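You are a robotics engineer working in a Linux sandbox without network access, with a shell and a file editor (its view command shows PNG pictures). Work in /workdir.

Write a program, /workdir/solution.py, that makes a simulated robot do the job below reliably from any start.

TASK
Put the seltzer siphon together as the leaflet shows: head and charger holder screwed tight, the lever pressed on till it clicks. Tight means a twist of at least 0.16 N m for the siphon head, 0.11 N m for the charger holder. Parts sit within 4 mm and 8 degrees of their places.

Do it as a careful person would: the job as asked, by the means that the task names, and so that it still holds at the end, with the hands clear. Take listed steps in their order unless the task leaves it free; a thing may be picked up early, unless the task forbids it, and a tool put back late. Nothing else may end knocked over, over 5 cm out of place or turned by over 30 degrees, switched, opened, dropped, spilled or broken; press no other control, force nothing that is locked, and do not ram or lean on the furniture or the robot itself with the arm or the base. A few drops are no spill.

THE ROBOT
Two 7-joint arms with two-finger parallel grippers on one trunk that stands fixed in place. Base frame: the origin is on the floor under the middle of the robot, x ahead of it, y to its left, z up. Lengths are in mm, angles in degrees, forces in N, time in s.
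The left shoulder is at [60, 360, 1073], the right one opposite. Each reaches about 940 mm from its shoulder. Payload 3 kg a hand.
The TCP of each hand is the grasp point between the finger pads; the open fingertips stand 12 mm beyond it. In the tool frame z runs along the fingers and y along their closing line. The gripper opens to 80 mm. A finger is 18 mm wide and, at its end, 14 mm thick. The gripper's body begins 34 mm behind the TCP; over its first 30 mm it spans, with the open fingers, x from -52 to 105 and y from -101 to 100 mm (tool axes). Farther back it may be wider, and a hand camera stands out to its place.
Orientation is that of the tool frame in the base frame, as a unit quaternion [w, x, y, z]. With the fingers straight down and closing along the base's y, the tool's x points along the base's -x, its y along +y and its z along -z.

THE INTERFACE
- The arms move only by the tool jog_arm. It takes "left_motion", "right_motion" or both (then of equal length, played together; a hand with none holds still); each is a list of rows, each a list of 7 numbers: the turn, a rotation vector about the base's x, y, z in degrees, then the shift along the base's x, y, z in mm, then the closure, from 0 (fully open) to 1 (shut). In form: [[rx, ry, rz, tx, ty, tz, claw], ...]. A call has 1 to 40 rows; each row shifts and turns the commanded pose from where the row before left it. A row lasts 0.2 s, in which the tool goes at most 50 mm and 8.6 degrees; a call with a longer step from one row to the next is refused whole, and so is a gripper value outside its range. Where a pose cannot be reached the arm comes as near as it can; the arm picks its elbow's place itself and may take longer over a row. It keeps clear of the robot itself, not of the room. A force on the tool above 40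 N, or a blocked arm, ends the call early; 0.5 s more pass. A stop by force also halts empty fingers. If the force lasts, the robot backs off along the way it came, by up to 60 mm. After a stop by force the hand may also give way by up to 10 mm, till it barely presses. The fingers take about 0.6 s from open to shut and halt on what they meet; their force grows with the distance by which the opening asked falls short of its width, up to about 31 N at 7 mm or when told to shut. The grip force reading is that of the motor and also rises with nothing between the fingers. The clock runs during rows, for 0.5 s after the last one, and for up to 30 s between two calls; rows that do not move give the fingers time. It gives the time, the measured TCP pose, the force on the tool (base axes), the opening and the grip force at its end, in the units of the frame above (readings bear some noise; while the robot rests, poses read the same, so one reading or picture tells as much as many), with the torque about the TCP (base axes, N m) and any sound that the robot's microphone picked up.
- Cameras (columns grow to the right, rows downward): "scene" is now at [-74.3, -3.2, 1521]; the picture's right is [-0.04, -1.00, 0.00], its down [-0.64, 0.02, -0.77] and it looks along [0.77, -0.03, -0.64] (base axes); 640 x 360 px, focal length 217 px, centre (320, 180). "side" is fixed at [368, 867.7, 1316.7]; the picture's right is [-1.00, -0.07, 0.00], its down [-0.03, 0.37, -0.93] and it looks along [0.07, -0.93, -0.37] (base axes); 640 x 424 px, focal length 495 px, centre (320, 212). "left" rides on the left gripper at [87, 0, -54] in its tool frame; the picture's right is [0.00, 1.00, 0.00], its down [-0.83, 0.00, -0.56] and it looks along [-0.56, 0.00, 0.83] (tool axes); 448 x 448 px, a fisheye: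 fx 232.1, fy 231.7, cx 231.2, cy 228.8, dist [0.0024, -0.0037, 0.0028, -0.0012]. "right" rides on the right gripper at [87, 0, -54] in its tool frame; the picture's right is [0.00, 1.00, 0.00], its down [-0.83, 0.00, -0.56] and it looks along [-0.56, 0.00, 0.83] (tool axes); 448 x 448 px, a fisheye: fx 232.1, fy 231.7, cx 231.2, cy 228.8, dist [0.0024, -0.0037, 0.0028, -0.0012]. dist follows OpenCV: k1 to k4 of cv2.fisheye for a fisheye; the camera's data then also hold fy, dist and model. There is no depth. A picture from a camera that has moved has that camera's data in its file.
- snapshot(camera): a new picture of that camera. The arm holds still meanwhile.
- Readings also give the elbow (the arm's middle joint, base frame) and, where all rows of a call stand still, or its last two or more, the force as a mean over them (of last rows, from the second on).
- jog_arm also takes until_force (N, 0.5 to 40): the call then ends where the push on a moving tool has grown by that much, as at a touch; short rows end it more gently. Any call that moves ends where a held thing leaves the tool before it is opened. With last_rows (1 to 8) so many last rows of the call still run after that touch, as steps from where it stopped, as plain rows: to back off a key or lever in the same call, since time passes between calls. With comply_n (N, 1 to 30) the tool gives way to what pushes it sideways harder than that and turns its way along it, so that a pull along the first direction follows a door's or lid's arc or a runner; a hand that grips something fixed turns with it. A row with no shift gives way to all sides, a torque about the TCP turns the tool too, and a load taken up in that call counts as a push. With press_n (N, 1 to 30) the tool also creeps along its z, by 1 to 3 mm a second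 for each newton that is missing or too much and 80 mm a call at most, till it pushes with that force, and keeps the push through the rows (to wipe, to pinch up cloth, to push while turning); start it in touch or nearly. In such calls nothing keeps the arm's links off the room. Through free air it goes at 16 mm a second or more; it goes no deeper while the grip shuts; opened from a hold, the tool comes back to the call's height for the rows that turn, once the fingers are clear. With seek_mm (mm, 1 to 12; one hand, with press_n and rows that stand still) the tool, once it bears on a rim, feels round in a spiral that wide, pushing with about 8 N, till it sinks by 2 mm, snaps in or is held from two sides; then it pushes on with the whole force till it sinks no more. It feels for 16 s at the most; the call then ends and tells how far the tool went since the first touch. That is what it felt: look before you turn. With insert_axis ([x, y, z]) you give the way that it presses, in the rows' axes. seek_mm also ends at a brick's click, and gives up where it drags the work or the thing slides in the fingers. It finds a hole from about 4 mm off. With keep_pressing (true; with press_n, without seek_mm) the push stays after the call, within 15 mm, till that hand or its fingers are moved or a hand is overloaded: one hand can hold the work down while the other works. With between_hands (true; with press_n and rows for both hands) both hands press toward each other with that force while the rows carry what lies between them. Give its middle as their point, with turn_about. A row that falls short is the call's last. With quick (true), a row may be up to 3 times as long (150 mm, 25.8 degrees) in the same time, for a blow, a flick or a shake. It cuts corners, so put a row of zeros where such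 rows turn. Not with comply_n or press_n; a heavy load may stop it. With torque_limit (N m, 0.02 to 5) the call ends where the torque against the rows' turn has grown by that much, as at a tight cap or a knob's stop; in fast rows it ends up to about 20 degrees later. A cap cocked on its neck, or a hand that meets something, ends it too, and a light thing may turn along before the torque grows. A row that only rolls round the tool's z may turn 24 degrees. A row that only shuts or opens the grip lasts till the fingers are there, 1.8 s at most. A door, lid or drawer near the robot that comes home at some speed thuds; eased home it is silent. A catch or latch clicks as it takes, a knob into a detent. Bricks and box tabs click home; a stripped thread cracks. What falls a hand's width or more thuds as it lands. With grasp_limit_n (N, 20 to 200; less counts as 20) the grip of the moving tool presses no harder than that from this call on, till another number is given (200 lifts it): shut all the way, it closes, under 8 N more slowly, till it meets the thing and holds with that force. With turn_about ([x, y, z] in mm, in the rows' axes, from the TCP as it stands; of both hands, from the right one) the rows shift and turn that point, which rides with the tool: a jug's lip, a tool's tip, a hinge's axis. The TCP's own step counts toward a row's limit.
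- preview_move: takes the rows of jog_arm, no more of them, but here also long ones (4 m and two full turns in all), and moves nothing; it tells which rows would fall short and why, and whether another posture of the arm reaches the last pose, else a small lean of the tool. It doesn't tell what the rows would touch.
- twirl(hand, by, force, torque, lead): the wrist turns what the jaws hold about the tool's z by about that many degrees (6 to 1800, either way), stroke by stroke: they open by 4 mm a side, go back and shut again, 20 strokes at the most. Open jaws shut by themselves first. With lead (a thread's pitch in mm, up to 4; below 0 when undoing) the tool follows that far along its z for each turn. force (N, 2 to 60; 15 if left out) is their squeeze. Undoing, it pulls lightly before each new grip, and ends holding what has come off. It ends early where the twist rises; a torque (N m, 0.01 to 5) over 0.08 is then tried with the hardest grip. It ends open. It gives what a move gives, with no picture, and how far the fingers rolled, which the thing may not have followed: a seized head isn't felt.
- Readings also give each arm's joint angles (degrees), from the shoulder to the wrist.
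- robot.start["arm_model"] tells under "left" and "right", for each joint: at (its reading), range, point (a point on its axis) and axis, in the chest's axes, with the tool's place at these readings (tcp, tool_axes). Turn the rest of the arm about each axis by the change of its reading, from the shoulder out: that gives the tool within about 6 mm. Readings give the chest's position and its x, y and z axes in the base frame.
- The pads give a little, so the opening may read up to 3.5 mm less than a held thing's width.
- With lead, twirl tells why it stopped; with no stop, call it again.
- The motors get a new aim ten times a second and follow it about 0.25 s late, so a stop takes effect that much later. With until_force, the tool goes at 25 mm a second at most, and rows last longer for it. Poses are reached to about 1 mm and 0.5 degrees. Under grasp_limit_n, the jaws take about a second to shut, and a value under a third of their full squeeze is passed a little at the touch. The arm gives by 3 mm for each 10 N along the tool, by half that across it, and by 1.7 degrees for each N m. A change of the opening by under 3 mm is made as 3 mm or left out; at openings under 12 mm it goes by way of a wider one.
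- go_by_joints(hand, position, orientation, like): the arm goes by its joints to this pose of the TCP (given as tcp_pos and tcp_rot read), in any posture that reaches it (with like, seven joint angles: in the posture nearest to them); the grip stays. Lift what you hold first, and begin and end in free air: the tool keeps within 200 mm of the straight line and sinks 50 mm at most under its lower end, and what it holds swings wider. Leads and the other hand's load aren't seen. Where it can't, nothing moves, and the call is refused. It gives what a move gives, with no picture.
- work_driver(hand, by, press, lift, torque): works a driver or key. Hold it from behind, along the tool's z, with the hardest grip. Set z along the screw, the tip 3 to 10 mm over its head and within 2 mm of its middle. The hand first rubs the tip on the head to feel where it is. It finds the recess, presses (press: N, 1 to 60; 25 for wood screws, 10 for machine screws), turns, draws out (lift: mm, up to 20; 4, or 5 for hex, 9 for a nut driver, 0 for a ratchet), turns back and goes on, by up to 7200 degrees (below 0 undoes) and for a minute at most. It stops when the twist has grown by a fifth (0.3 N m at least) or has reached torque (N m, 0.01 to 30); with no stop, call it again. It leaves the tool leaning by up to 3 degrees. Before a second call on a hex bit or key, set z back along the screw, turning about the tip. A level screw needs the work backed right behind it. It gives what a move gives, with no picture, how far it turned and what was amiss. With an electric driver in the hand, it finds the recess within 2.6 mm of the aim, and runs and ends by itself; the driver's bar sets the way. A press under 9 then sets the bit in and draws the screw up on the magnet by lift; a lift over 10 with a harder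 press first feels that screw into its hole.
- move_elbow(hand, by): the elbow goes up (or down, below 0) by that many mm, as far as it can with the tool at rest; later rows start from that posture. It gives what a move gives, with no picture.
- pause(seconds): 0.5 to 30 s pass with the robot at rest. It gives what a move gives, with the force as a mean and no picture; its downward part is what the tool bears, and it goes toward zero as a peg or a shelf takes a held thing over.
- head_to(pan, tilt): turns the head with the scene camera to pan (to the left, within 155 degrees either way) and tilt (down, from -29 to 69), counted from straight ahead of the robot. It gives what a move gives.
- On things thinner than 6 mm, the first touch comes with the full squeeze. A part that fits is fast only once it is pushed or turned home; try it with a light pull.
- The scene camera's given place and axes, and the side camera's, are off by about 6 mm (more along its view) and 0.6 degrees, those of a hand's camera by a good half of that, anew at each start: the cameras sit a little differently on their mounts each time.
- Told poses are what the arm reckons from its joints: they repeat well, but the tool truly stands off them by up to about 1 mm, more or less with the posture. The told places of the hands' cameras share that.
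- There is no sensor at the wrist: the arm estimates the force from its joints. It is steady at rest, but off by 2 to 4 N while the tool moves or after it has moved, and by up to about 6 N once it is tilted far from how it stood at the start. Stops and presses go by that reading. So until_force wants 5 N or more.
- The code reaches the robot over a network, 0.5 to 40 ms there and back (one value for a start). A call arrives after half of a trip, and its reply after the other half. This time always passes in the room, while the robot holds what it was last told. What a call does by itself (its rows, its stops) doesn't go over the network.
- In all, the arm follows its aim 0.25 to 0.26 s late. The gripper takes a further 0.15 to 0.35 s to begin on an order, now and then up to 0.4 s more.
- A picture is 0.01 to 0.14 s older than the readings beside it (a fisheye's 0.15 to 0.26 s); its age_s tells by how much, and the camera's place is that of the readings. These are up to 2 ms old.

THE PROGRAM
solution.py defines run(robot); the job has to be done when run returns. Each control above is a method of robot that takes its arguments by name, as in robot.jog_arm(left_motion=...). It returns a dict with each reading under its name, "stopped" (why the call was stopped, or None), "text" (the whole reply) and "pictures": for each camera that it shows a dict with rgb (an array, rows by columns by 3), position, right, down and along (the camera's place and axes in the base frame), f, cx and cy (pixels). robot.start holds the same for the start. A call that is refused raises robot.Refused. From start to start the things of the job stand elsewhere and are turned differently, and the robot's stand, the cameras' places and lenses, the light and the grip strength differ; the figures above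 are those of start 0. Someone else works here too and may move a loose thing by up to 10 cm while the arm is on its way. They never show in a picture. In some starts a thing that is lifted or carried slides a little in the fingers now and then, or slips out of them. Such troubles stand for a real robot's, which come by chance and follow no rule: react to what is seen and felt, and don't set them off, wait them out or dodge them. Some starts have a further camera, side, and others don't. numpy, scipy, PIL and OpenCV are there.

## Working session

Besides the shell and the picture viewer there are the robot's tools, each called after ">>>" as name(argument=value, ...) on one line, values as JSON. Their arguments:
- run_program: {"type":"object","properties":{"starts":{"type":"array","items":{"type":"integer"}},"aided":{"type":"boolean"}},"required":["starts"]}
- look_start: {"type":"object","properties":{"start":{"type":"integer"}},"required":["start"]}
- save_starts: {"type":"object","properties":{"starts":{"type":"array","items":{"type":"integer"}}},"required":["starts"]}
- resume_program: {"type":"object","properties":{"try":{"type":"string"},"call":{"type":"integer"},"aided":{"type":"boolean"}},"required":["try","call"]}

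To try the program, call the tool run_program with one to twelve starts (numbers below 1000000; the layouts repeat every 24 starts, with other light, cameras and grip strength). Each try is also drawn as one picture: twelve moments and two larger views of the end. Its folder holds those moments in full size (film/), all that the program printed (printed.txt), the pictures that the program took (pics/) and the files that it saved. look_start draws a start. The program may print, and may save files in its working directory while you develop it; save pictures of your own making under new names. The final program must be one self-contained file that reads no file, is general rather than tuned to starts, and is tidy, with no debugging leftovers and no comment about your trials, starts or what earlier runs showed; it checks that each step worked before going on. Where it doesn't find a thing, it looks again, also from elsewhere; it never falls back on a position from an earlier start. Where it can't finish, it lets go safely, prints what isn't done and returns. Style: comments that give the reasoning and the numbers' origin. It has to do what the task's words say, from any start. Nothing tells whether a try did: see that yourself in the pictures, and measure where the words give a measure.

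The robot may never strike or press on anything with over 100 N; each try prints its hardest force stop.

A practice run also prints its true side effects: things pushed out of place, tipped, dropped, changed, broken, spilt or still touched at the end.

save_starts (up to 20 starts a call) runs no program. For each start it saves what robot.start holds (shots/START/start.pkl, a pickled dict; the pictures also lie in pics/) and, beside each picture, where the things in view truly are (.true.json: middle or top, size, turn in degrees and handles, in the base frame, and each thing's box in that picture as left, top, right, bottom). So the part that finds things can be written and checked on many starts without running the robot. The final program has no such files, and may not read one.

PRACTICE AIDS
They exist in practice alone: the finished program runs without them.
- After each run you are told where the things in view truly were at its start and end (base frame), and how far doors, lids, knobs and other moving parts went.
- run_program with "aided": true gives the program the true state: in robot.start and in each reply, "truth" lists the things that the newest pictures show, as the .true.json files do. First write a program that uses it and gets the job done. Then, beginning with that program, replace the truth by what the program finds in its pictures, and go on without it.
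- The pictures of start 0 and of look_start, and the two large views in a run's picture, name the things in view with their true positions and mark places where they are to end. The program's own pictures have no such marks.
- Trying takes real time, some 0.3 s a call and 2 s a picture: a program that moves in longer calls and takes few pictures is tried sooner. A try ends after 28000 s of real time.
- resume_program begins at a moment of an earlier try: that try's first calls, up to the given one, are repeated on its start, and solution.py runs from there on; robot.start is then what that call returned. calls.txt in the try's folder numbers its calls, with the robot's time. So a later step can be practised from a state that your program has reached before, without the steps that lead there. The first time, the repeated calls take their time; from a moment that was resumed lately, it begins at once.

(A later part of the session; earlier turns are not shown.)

View /workdir/dev/layouts.png

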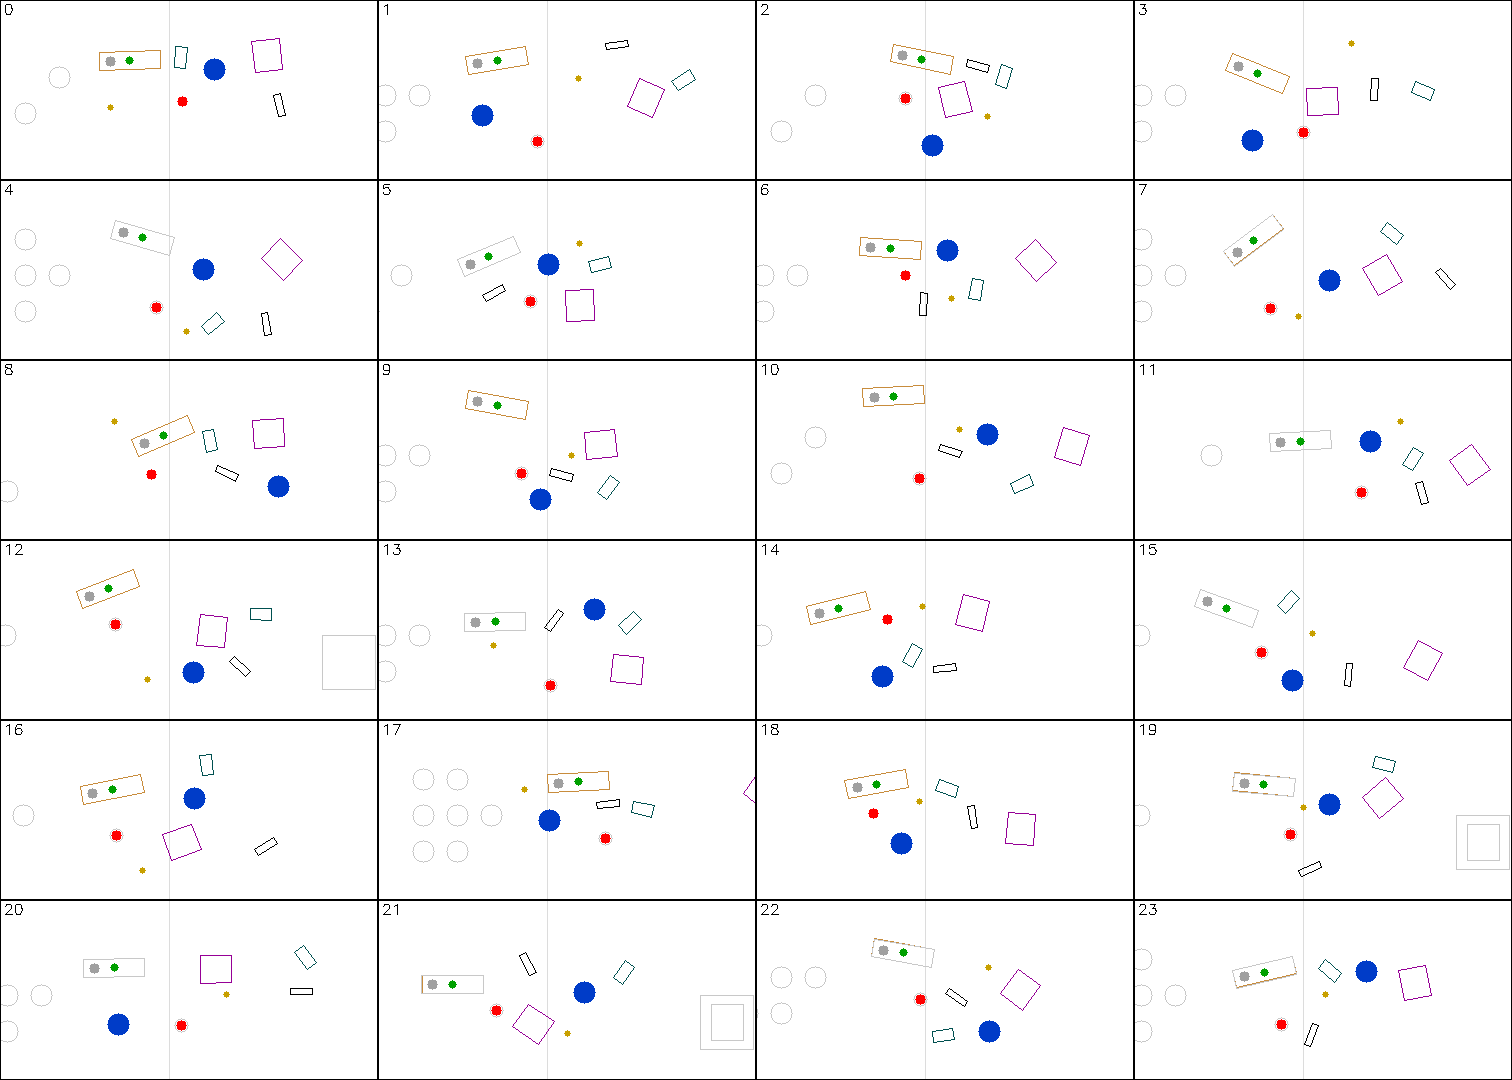

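```bash
cd /workdir; cat > dev/lib0.py <<'E'
import numpy as np, cv2, json, pickle, math
from scipy.spatial.transform import Rotation as Rot

def rv(v): return Rot.from_rotvec(np.radians(np.asarray(v,float))).as_matrix()
def Rx(a): return rv([a,0,0])
def Ry(a): return rv([0,a,0])
def Rz(a): return rv([0,0,a])
DOWN=np.diag([-1.,1,-1])
def q2R(q): return Rot.from_quat([q[1],q[2],q[3],q[0]]).as_matrix()
def R2q(R):
    q=Rot.from_matrix(R).as_quat(); return [float(q[3]),float(q[0]),float(q[1]),float(q[2])]
def unit(v):
    v=np.asarray(v,float); return v/np.linalg.norm(v)
CAM_P=np.array([87.,0,-54]); CAM_A=unit([-.5635,0,.8261])
class Bot:
    def __init__(s,robot):
        s.r=robot; s.last=robot.start
        s.p={h:np.array(s.last[h+'_tcp_pos'],float) for h in('left','right')}
        s.R={h:q2R(s.last[h+'_tcp_rot']) for h in('left','right')}
        s.claw={h:(1.0 if s.last[h+'_grip_force']>5 else max(0,1-s.last[h+'_opening']/80)) for h in('left','right')}
        s.T={}; s.note(s.last); s.n=0
    def note(s,r):
        if 'left_tcp_pos' in r: s.last=r
        tr=r.get('truth')
        if tr:
            if isinstance(tr,dict): tr=tr.get('things',[])
            for t in tr: s.T[t['name']]=t
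        return r
    def meas(s,h): return np.array(s.last[h+'_tcp_pos'],float),q2R(s.last[h+'_tcp_rot'])
    def sync(s,h): s.p[h],s.R[h]=s.meas(h)
    def go(s,h,p=None,R=None,op=None,step=40,astep=7,hold=0,**kw):
        p=s.p[h] if p is None else np.asarray(p,float); R=s.R[h] if R is None else R
        if op is not None: s.claw[h]=float(np.clip(1-op/80,0,1))
        d=p-s.p[h]; w=np.degrees(Rot.from_matrix(R@s.R[h].T).as_rotvec())
        n=max(1,math.ceil(np.linalg.norm(d)/step),math.ceil(np.linalg.norm(w)/astep))
        rows=[[*map(float,w/n),*map(float,d/n),s.claw[h]]]*n+[[0,0,0,0,0,0,s.claw[h]]]*hold
        for i in range(0,len(rows),40):
            r=s.note(s.r.jog_arm(**{h+'_motion':rows[i:i+40]},**kw))
            if r['stopped']: break
        s.p[h],s.R[h]=p,R
        if r['stopped'] or 'press_n' in kw or 'comply_n' in kw:
            s.sync(h)
        if r['stopped']: print('STOP',r['stopped'])
        return r
    def snap(s,cam,name=None):
        r=s.note(s.r.snapshot(camera=cam))
        pic=r['pictures'][cam]
        s.n+=1
        pickle.dump({'pic':pic,'truth':r.get('truth'),'read':{k:v for k,v in s.last.items() if k not in('pictures','text','truth')}},open(f's{s.n:03d}_{name or cam}.pkl','wb'))
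        return pic
    def look(s,h,target,R,dist,**kw):
        cam=np.asarray(target,float)-R@CAM_A*dist
        return s.go(h,cam-R@CAM_P,R,**kw)
    def show(s,h,tag=''):
        l=s.last
        print(tag,h,'t',l['time'],'pos',l[h+'_tcp_pos'],'cmd',np.round(s.p[h],1),'F',l[h+'_contact_force'],'M',l[h+'_moment'],'op',l[h+'_opening'],'gf',l[h+'_grip_force'],'J',l[h+'_joint angles'])
E
cat > dev/e1.py <<'E'
def run(robot):
    b=Bot(robot)
    print(type(robot.start.get('truth')), robot.start.get('truth'))
    r=b.go('left',[450,400,1150]); print(r['text']); print(r.keys(), list(r['pictures']))
    r=b.go('right',[600,-180,1080],Ry(-35)@DOWN); b.show('right')
    b.snap('right','leaf')
    for y in (-100,-260):
        b.go('right',[860,y,1050],Ry(-10)@DOWN); b.show('right')
        b.snap('right','leaf')
    r=robot.snapshot(camera='side'); print(r['text'], r.keys())
    b.go('right',[450,-450,1150],DOWN)
    b.snap('scene')
    b.snap('side')
E
cat dev/lib0.py dev/e1.py > solution.py
python3 - <<'E'
import pickle,numpy as np
d=pickle.load(open('/workdir/shots/0/start.pkl','rb'))
def ray(c,u,v):
    p=d['pictures'][c]; r=p['along']+p['right']*(u-p['cx'])/p['f']+p['down']*(v-p['cy'])/p['f']; return p['position'],r/np.linalg.norm(r)
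def tri(*rs):
    A=sum(np.eye(3)-np.outer(r,r) for o,r in rs); b=sum((np.eye(3)-np.outer(r,r))@o for o,r in rs); return np.linalg.solve(A,b)
print(tri(ray('scene',389,118),ray('side',90,134)))
o,r=ray('side',72,305); print(o+r*(730-o[2])/r[2])
E
```

```text
[1100.29570406 -440.23478142 1006.24308529]
[976.35049795 -22.04487482 730.        ]
```

```bash
cd /workdir; cat > dev/e1.py <<'E'
def run(robot):
    b=Bot(robot)
    print(type(robot.start.get('truth')), robot.start.get('truth'))
    r=b.go('left',[450,400,1150]); print(r['text']); print(r.keys(), list(r['pictures']))
    R=Ry(-20)@DOWN
    b.look('right',[1040,-230,865],R,330); b.show('right')
    b.snap('right','leaf')
    for y in (-120,-230,-340):
        b.look('right',[1055,y,900],R,185); b.show('right')
        b.snap('right','leaf')
    R=Ry(0)@DOWN
    for y in (-340,-230,-120):
        b.look('right',[1020,y,820],R,200); b.show('right')
        b.snap('right','leaf')
    r=robot.snapshot(camera='side'); print(r['text'], r.keys())
    b.go('right',[450,-450,1150],DOWN)
    b.snap('scene')
    b.snap('side')
E
cat dev/lib0.py dev/e1.py > solution.py
```

```text
(no output)
```

>>> run_program(starts=[0], aided=true)

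```text
start 0: the program ran to its end; ended at 20 s after 19 calls; force stops 0; side effects: none; picture: runs/004_start0/film.png
truly, at the start (base frame, mm): siphon body middle [806.0, -127.0, 819.0], turned 88.0 degrees; neck sleeve middle [830.0, 164.0, 779.0], turned -88.0 degrees; red seal middle [718.0, -38.0, 752.0], turned -102.0 degrees; riser tube middle [831.0, 109.0, 825.0], turned -88.0 degrees; soda charger middle [701.0, 162.0, 762.0], turned -98.0 degrees; siphon head middle [845.0, -272.0, 762.0], turned 6.0 degrees; siphon lever middle [708.0, -306.0, 738.0], turned -167.0 degrees; charger holder middle [841.0, -32.0, 746.0], turned 176.0 degrees; gold-rimmed coupe middle [785.0, 305.0, 774.0], turned -90.0 degrees; gold-rimmed coupe middle [685.0, 400.0, 774.0], turned -90.0 degrees
truly, at the end (base frame, mm): siphon body middle [806.0, -127.0, 819.0], turned 88.0 degrees; neck sleeve middle [830.0, 164.0, 779.0], turned -88.0 degrees; red seal middle [718.0, -38.0, 752.0], turned -102.0 degrees; riser tube middle [831.0, 109.0, 825.0], turned -88.0 degrees; soda charger middle [701.0, 162.0, 762.0], turned -98.0 degrees; siphon head middle [845.0, -272.0, 762.0], turned 6.0 degrees; siphon lever middle [708.0, -306.0, 738.0], turned -167.0 degrees; charger holder middle [841.0, -32.0, 746.0], turned 176.0 degrees; gold-rimmed coupe middle [685.0, 400.0, 774.0], turned -90.0 degrees; gold-rimmed coupe middle [685.0, 495.0, 774.0], turned -90.0 degrees
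.0]}]
time: 2.0
left_tcp_pos: [450.0, 400.8, 1150.3]
left_tcp_rot: [0.001, 0.0, 1.0, -0.002]
left_contact_force: [-0.5, -1.5, -0.5]
left_moment: [0.12, -0.21, 0.05]
left_opening: 80.0
left_grip_force: 0.1
left_joint angles: [6.0, -30.8, -10.1, 136.8, -5.2, 73.6, -1.2]
left_elbow: [-30.2, 383.7, 1386.1]
right_tcp_pos: [528.3, -354.6, 1055.9]
right_tcp_rot: [0.001, 0.0, 1.0, 0.001]
right_contact_force: [-0.6, 2.6, 1.1]
right_moment: [-0.17, -0.03, 0.06]
right_opening: 80.0
right_grip_force: 0.1
right_joint angles: [0.9, -12.6, -0.3, 135.0, 0.0, 57.5, 0.7]
right_elbow: [71.8, -360.0, 1398.9]
left joints allow a turn about the tool's z of: [260.0, -130.0]
chest position: [0.1, -0.3, 1073.0]
chest axes: [[1.0, 0.0001, -0.0001], [-0.0001, 1.0, 0.0002], [0.0001, -0.0002, 1.0]]
head pan, tilt: [-2.0, 39.7]
dict_keys(['stopped', 'text', 'time', 'left_tcp_pos', 'left_tcp_rot', 'left_contact_force', 'left_moment', 'left_opening', 'left_grip_force', 'left_joint angles', 'left_elbow', 'right_tcp_pos', 'right_tcp_rot', 'right_contact_force', 'right_moment', 'right_opening', 'right_grip_force', 'right_joint angles', 'right_elbow', "left joints allow a turn about the tool's z of", 'chest position', 'chest axes', 'head pan, tilt', 'truth', 'pictures']) []
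 right t 5.2 pos [872.3, -231.7, 1038.2] cmd [ 872.2 -230.  1036.6] F [-2.2, 2.4, -0.2] M [-0.26, -0.08, -0.07] op 80.0 gf 0.1 J [8.4, 44.0, 1.9, 64.0, -5.8, 52.4, 12.2]
 right t 6.5 pos [907.1, -201.1, 1024.0] cmd [1005. -120.  987.] F [-2.6, 1.2, -0.8] M [-0.02, -0.12, 0.09] op 80.0 gf 0.0 J [10.9, 63.9, 1.5, 30.7, -5.7, 65.8, 12.7]
 right t 8.5 pos [907.3, -309.7, 1022.9] cmd [1005. -230.  987.] F [-1.2, 3.0, -0.9] M [-0.24, -0.21, 0.0] op 80.0 gf 0.0 J [2.4, 53.4, 2.4, 49.9, -3.9, 56.8, 5.0]
 right t 9.8 pos [907.5, -420.2, 1023.3] cmd [1005. -340.  987.] F [-1.1, 2.0, -1.2] M [-0.3, -0.02, 0.13] op 80.0 gf 0.3 J [-5.9, 53.8, 3.2, 49.2, -1.3, 57.1, -3.9]
 right t 11.6 pos [903.1, -420.4, 1004.6] cmd [ 994.3 -340.   931.2] F [-1.0, 0.7, -0.2] M [-0.18, 0.07, 0.19] op 80.0 gf 0.0 J [-5.0, 63.6, 1.8, 32.0, -0.4, 70.5, -4.3]
 right t 13.5 pos [902.6, -311.8, 1005.4] cmd [ 994.3 -230.   931.2] F [-0.9, 2.7, 2.0] M [-0.3, 0.02, -0.01] op 80.0 gf 0.0 J [2.9, 61.8, 1.3, 35.2, -1.9, 69.1, 3.9]
 right t 14.6 pos [900.8, -274.8, 1004.8] cmd [ 994.3 -120.   931.2] F [-0.9, 3.5, -1.6] M [-0.26, -0.06, 0.12] op 80.0 gf 0.0 J [6.2, 66.1, -0.3, 27.3, -1.1, 72.9, 6.3]
taken dict_keys(['stopped', 'text', 'taken', 'truth', 'pictures'])
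```

```bash
cd /workdir; ls -R runs/004_start0 | head -80; cat runs/004_start0/calls.txt; head -c 1500 runs/004_start0/printed.txt
```

```text
runs/004_start0:
calls.txt
film
film.png
pics
printed.txt
s001_leaf.pkl
s002_leaf.pkl
s003_leaf.pkl
s004_leaf.pkl
s005_leaf.pkl
s006_leaf.pkl
s007_leaf.pkl
s008_scene.pkl
s009_side.pkl
solution.py

runs/004_start0/film:
00_0s.png
01_0s.png
02_5s.png
03_5s.png
04_12s.png
05_12s.png
06_20s.png
07_20s.png
08_20s.png
09_20s.png
10_20s.png
11_20s.png

runs/004_start0/pics:
000_left.json
000_left.png
000_right.json
000_right.png
000_scene.json
000_scene.png
000_side.json
000_side.png
004_right.json
004_right.png
006_right.json
006_right.png
008_right.json
008_right.png
010_right.json
010_right.png
013_right.json
013_right.png
015_right.json
015_right.png
017_right.json
017_right.png
018_side.json
018_side.png
021_scene.json
021_scene.png
022_side.json
022_side.png
1 2.0 s jog_arm
2 5.2 s jog_arm
3 5.3 s snapshot
4 6.5 s jog_arm
5 6.5 s snapshot
6 8.5 s jog_arm
7 8.5 s snapshot
8 9.8 s jog_arm
9 9.8 s snapshot
10 11.6 s jog_arm
11 11.6 s snapshot
12 13.5 s jog_arm
13 13.5 s snapshot
14 14.6 s jog_arm
15 14.6 s snapshot
16 14.7 s snapshot
17 19.8 s jog_arm
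18 19.9 s snapshot
19 19.9 s snapshot
<class 'list'> [{'name': 'siphon body', 'centre': [806.0, -127.0, 819.0], 'size': [62.0, 62.0, 178.0], 'yaw': 88.0, 'tilt': 0, 'foot_top_z': [730.0, 908.0]}, {'name': 'neck sleeve', 'centre': [830.0, 164.0, 779.0], 'size': [33.0, 33.0, 59.0], 'yaw': -88.0, 'tilt': 0, 'foot_top_z': [750.0, 809.0]}, {'name': 'red seal', 'centre': [718.0, -38.0, 752.0], 'size': [33.0, 33.0, 5.0], 'yaw': -102.0, 'tilt': 0, 'foot_top_z': [750.0, 755.0]}, {'name': 'riser tube', 'centre': [831.0, 109.0, 825.0], 'size': [27.0, 27.0, 178.0], 'yaw': -88.0, 'tilt': 0, 'foot_top_z': [736.0, 914.0]}, {'name': 'soda charger', 'centre': [701.0, 162.0, 762.0], 'size': [18.0, 18.0, 65.0], 'yaw': -98.0, 'tilt': 0, 'foot_top_z': [730.0, 795.0]}, {'name': 'siphon head', 'centre': [845.0, -272.0, 762.0], 'size': [86.0, 76.0, 64.0], 'yaw': 6.0, 'tilt': 0, 'foot_top_z': [730.0, 794.0]}, {'name': 'siphon lever', 'centre': [708.0, -306.0, 738.0], 'size': [62.0, 19.0, 17.0], 'yaw': -167.0, 'tilt': 0, 'foot_top_z': [730.0, 747.0]}, {'name': 'charger holder', 'centre': [841.0, -32.0, 746.0], 'size': [32.0, 32.0, 58.0], 'yaw': 176.0, 'tilt': 90, 'foot_top_z': [730.0, 762.0]}, {'name': 'gold-rimmed coupe', 'centre': [785.0, 305.0, 774.0], 'size': [62.0, 62.0, 88.0], 'yaw': -90.0, 'tilt': 0, 'foot_top_z': [730.0, 818.0]}, {'name': 'gold-rimmed coupe', 'centre': [685.0, 400.0, 774.0], 'size': [62.0, 62.0, 88.0], 'yaw': -90.0, 'tilt': 0, 'foot_top_z': [730.0, 818.0]}]
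time: 2.0
left_tcp_pos: [450.0, 400.8, 1150.3]
left_tcp_r
```

View /workdir/runs/004_start0/film.png

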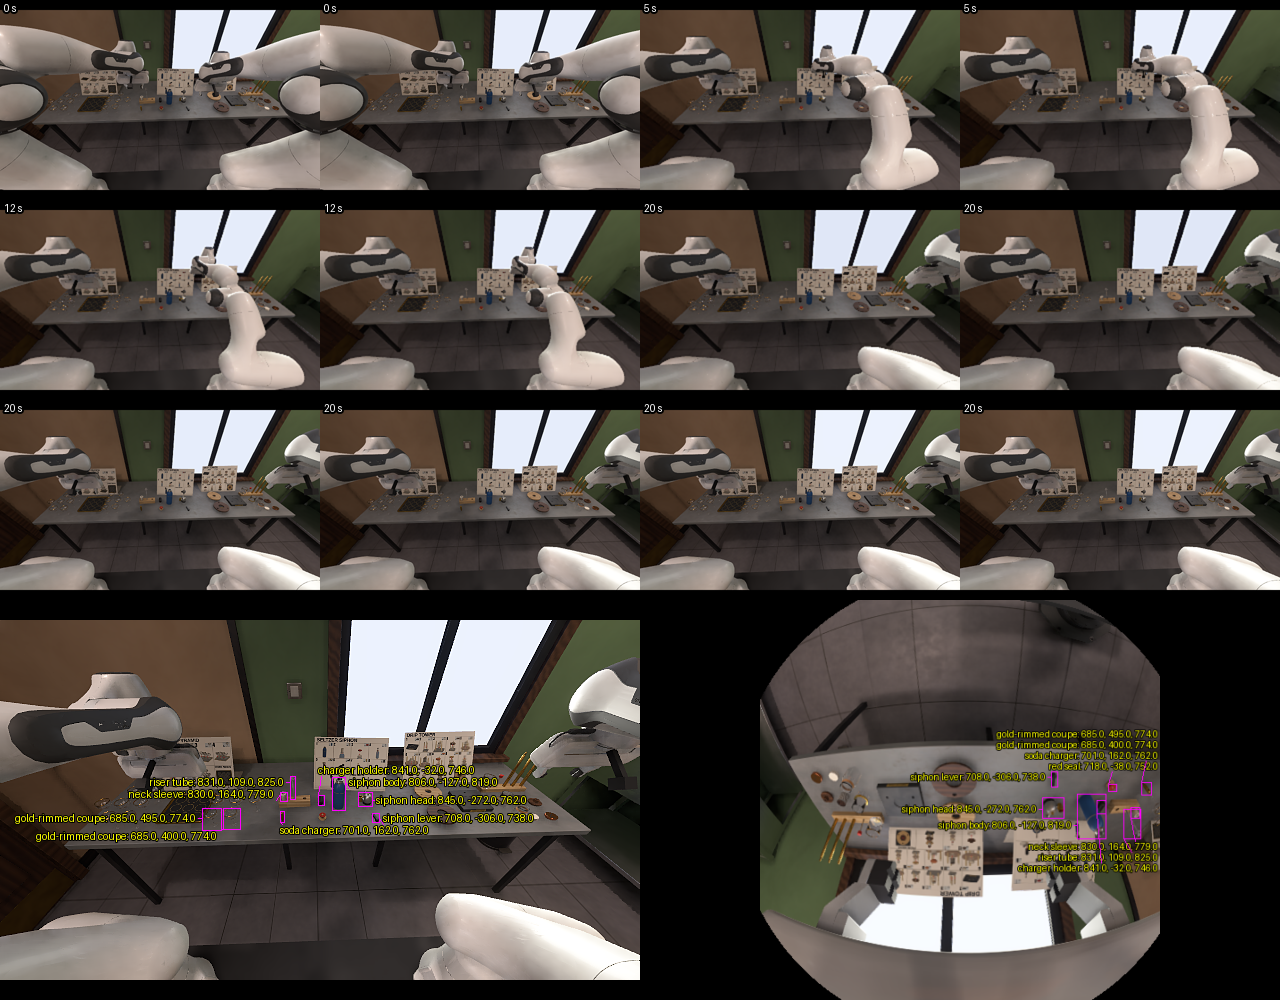

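```bash
cd /workdir; cat > dev/mont.py <<'E'
import sys,cv2,numpy as np,pickle,os
# usage: mont.py out scale cols [rot] [crop=l,t,r,b] files...
out,scale,cols=sys.argv[1],float(sys.argv[2]),int(sys.argv[3]); fs=sys.argv[4:]
rot=False; crop=None; gam=1
while fs[0]=='rot' or fs[0].startswith(('crop=','gam=')):
    if fs[0]=='rot': rot=True
    elif fs[0].startswith('gam='): gam=float(fs[0][4:])
    else: crop=list(map(int,fs[0][5:].split(',')))
    fs=fs[1:]
ims=[]
for f in fs:
    im=cv2.imread(f) if f.endswith('png') else pickle.load(open(f,'rb'))['pic']['rgb'][:,:,::-1].copy()
    if rot and im.shape[0]==448: im=im[::-1,::-1]
    if crop: im=im[crop[1]:crop[3],crop[0]:crop[2]]
    im=cv2.resize(im,None,fx=scale,fy=scale,interpolation=cv2.INTER_CUBIC if scale>1 else cv2.INTER_AREA)
    if gam!=1: im=(255*(im/255.)**gam).astype(np.uint8)
    cv2.putText(im,'/'.join(f.split('/')[-2:])[-34:],(3,14),0,.45,(0,255,255)); ims.append(im)
H=max(i.shape[0] for i in ims); W=max(i.shape[1] for i in ims)
ims=[cv2.copyMakeBorder(i,0,H-i.shape[0],0,W-i.shape[1],0) for i in ims]
while len(ims)%cols: ims.append(np.zeros_like(ims[0]))
cv2.imwrite(out,np.vstack([np.hstack(ims[i:i+cols]) for i in range(0,len(ims),cols)]))
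E
python3 dev/mont.py dev/v.png 2 2 rot runs/004_start0/s00{1,2,3,7}*.pkl
```

```text
(no output)
```

View /workdir/dev/v.png

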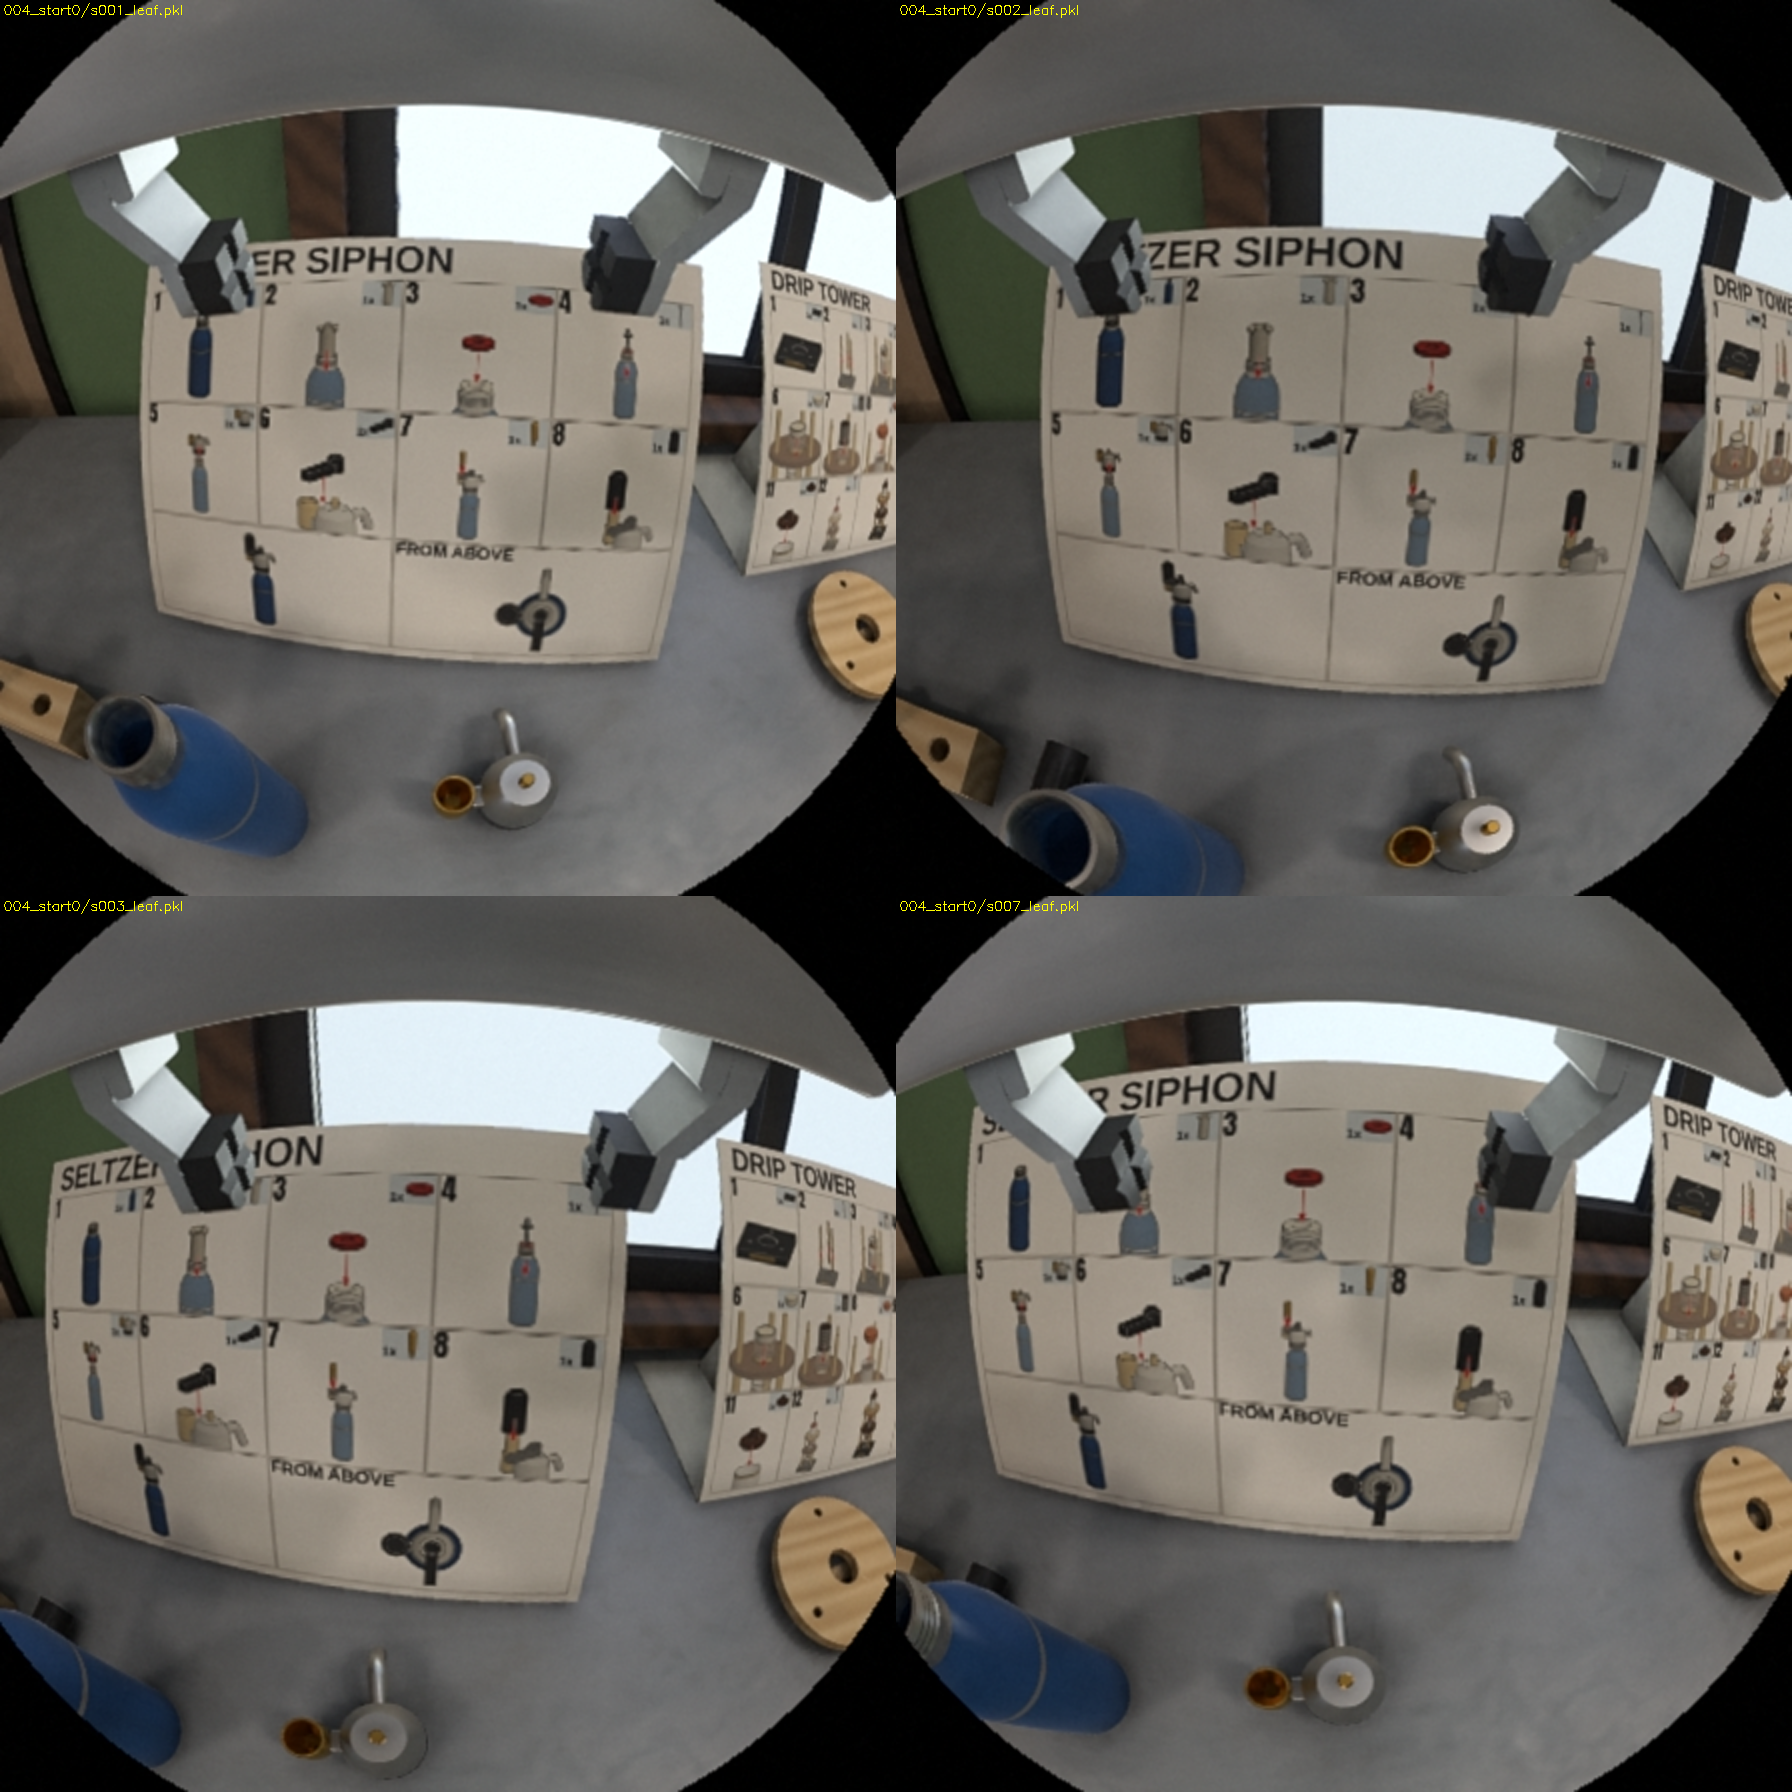

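```bash
cd /workdir; cat > dev/e2.py <<'E'
def run(robot):
    b=Bot(robot)
    T=b.T
    b.go('right',[450,-450,1100])
    def views(h,name,specs):
        c=np.array(T[name]['centre'])
        for yaw,tilt,z,back in specs:
            R=Rz(yaw)@Ry(-tilt)@DOWN
            p=np.array([c[0],c[1],z])-Rz(yaw)@[back,0,0]
            b.go(h,[b.p[h][0],b.p[h][1],1000])
            b.go(h,[p[0],p[1],1000],R)
            b.go(h,p,R); b.show(h,name); b.sync(h)
            b.snap(h,name.split()[-1])
    views('left','siphon body',[(-20,0,915,0),(-20,30,900,10)])
    views('left','red seal',[(0,0,765,0),(0,25,780,0)])
    views('left','riser tube',[(-50,0,915,0),(-55,30,900,5)])
    views('left','neck sleeve',[(-75,30,815,10)])
    b.go('left',[b.p['left'][0]-30,b.p['left'][1]+30,1000]); b.go('left',[450,450,1100],DOWN)
    views('right','soda charger',[(0,0,810,0),(0,30,780,10)])
    views('right','siphon head',[(-23,-30,850,0),(-23,0,810,0),(-23,30,800,30),(67,30,800,55),(-113,30,810,55)])
    views('right','siphon lever',[(8,10,790,0),(8,15,770,0)])
    views('right','charger holder',[(-56,10,790,0),(34,20,790,20)])
    b.go('right',[b.p['right'][0],b.p['right'][1],1000])
E
cat dev/lib0.py dev/e2.py > solution.py
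```

```text
(no output)
```

>>> run_program(starts=[1], aided=true)

```text
start 1: the program ran to its end; ended at 102 s after 76 calls; force stops 1, the hardest at 44 N; side effects: none; picture: runs/005_start1/film.png
truly, at the start (base frame, mm): siphon body middle [680.0, 179.0, 819.0], turned -62.0 degrees; neck sleeve middle [824.0, 193.0, 779.0], turned -81.0 degrees; red seal middle [607.0, 28.0, 752.0], turned -105.0 degrees; riser tube middle [832.0, 139.0, 825.0], turned -81.0 degrees; soda charger middle [782.0, -88.0, 762.0], turned -5.0 degrees; siphon head middle [728.0, -274.0, 762.0], turned 157.0 degrees; siphon lever middle [875.0, -193.0, 738.0], turned -82.0 degrees; charger holder middle [777.0, -379.0, 746.0], turned -56.0 degrees; gold-rimmed coupe middle [635.0, 450.0, 774.0], turned -90.0 degrees; gold-rimmed coupe middle [735.0, 355.0, 774.0], turned -90.0 degrees; gold-rimmed coupe middle [735.0, 450.0, 774.0], turned -90.0 degrees; gold-rimmed coupe middle [635.0, 545.0, 774.0], turned -90.0 degrees; drying peg middle [607.0, 28.0, 743.0], turned -105.0 degrees; gold-rimmed coupe middle [735.0, 545.0, 774.0], turned -90.0 degrees
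truly, at the end (base frame, mm): siphon body middle [680.0, 179.0, 819.0], turned -62.0 degrees; neck sleeve middle [824.0, 193.0, 779.0], turned -81.0 degrees; red seal middle [607.0, 28.0, 752.0], turned -105.0 degrees; riser tube middle [832.0, 139.0, 825.0], turned -81.0 degrees; soda charger middle [782.0, -88.0, 762.0], turned -5.0 degrees; siphon head middle [844.0, -268.0, 762.0], turned 149.0 degrees; siphon lever middle [875.0, -193.0, 738.0], turned -82.0 degrees; charger holder middle [777.0, -379.0, 746.0], turned -56.0 degrees; gold-rimmed coupe middle [635.0, 450.0, 774.0], turned -90.0 degrees; gold-rimmed coupe middle [635.0, 545.0, 774.0], turned -90.0 degrees; dark shelf ring middle [660.0, -600.0, 747.0], turned -90.0 degrees; pale shelf ring middle [840.0, -600.0, 747.0], turned -90.0 degrees; shelf rest middle [660.0, -600.0, 736.0], turned -90.0 degrees; shelf rest middle [840.0, -600.0, 736.0], turned -90.0 degrees; leaflet middle [1058.0, -119.0, 863.0], turned -95.0 degrees; gold-rimmed coupe middle [735.0, 450.0, 774.0], turned -90.0 degrees
r tube left t 30.1 pos [829.2, 142.3, 900.2] cmd [829.1 143.1 900. ] F [-1.9, -1.7, -2.5] M [-0.07, -0.18, 0.08] op 79.9 gf 0.1 J [-10.3, 52.4, 31.6, 81.2, -4.3, 30.0, -46.0]
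neck sleeve left t 34.4 pos [821.1, 203.1, 814.6] cmd [821.4 202.7 815. ] F [-1.4, -0.1, -3.2] M [-0.17, -0.01, -0.03] op 79.9 gf 0.1 J [-17.8, 63.3, 35.8, 75.1, -3.5, 39.4, -74.3]
soda charger right t 44.7 pos [781.7, -88.1, 810.4] cmd [782. -88. 810.] F [0.3, 0.5, 0.8] M [0.16, 0.09, 0.12] op 79.9 gf 0.1 J [20.0, 60.6, 1.0, 62.3, -1.0, 57.2, 21.2]
soda charger right t 49.6 pos [772.9, -87.6, 780.2] cmd [772. -88. 780.] F [-0.5, 0.5, 1.3] M [0.05, 0.12, 0.09] op 79.9 gf 0.1 J [30.9, 54.7, -12.6, 90.9, -17.3, 8.1, 42.6]
siphon head right t 55.5 pos [727.6, -274.0, 848.6] cmd [ 728. -274.  850.] F [2.5, 0.5, 0.7] M [0.04, 0.11, 0.03] op 79.9 gf 0.0 J [3.9, 56.7, -0.8, 61.6, 13.5, 89.3, 22.7]
siphon head right t 59.9 pos [728.2, -274.4, 811.0] cmd [ 728. -274.  810.] F [0.7, 0.3, 0.4] M [-0.05, 0.15, 0.01] op 79.9 gf 0.1 J [12.1, 41.8, -5.4, 97.4, 6.1, 40.9, 26.6]
siphon head right t 64.5 pos [699.9, -261.4, 799.6] cmd [ 700.4 -262.3  800. ] F [-1.0, -0.4, 0.7] M [0.09, 0.06, 0.12] op 79.9 gf 0.1 J [32.9, 40.7, -27.2, 116.9, -38.3, 1.8, 76.5]
siphon head right t 70.9 pos [705.9, -325.2, 799.6] cmd [ 706.5 -324.6  800. ] F [0.8, 1.8, -0.6] M [0.22, 0.04, 0.1] op 79.9 gf 0.1 J [-25.5, 41.9, 26.9, 110.7, 27.9, 23.9, -98.3]
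siphon head right t 78.4 pos [732.1, -263.2, 810.8] cmd [ 749.5 -223.4  810. ] F [1.3, -1.4, 1.6] M [0.24, 0.03, -0.16] op 79.9 gf 0.0 J [-8.8, 70.7, 33.4, 48.8, -24.3, 96.2, -161.5]
STOP stopped in row 6 (right hand): the force on the tool passed its limit at 44 N (the readings are from after the stop); the commanded pose is now the measured one
siphon lever right t 82.9 pos [732.0, -262.0, 792.6] cmd [ 732.  -262.   792.6] F [2.1, -0.7, 1.1] M [0.25, 0.07, -0.13] op 79.9 gf 0.1 J [-1.9, 68.9, 17.4, 49.4, -9.8, 92.4, -163.0]
siphon lever right t 88.3 pos [745.5, -259.1, 783.3] cmd [ 875. -193.  770.] F [-1.0, 1.9, 24.4] M [-0.37, -2.75, -0.1] op 79.9 gf 0.0 J [0.1, 67.3, 12.5, 52.7, -5.1, 85.0, -161.6]
charger holder right t 95.8 pos [749.9, -321.5, 777.3] cmd [ 777. -379.  790.] F [1.9, -2.2, -0.2] M [0.05, 0.11, -0.15] op 79.9 gf 0.0 J [-29.5, 86.1, 73.9, 64.8, -85.3, 99.3, -205.4]
charger holder right t 100.4 pos [749.6, -322.3, 780.3] cmd [ 760.4 -390.2  790. ] F [1.1, -0.9, 1.2] M [-0.03, -0.01, -0.1] op 79.9 gf 0.0 J [-29.8, 85.2, 73.2, 65.6, -84.4, 98.7, -205.3]
```

```bash
cd /workdir; ls runs/005_start1/*.pkl; python3 dev/mont.py dev/v.png 2.4 3 rot crop=100,50,340,300 runs/005_start1/s00{1,2,3,4,5,6}*.pkl;  python3 dev/mont.py dev/v2.png 2.4 3 rot crop=100,50,340,300 runs/005_start1/s0{07,08,09,10,11,12,13,14}*.pkl
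```

```text
runs/005_start1/s001_body.pkl
runs/005_start1/s002_body.pkl
runs/005_start1/s003_seal.pkl
runs/005_start1/s004_seal.pkl
runs/005_start1/s005_tube.pkl
runs/005_start1/s006_tube.pkl
runs/005_start1/s007_sleeve.pkl
runs/005_start1/s008_charger.pkl
runs/005_start1/s009_charger.pkl
runs/005_start1/s010_head.pkl
runs/005_start1/s011_head.pkl
runs/005_start1/s012_head.pkl
runs/005_start1/s013_head.pkl
runs/005_start1/s014_head.pkl
runs/005_start1/s015_lever.pkl
runs/005_start1/s016_lever.pkl
runs/005_start1/s017_holder.pkl
runs/005_start1/s018_holder.pkl
```

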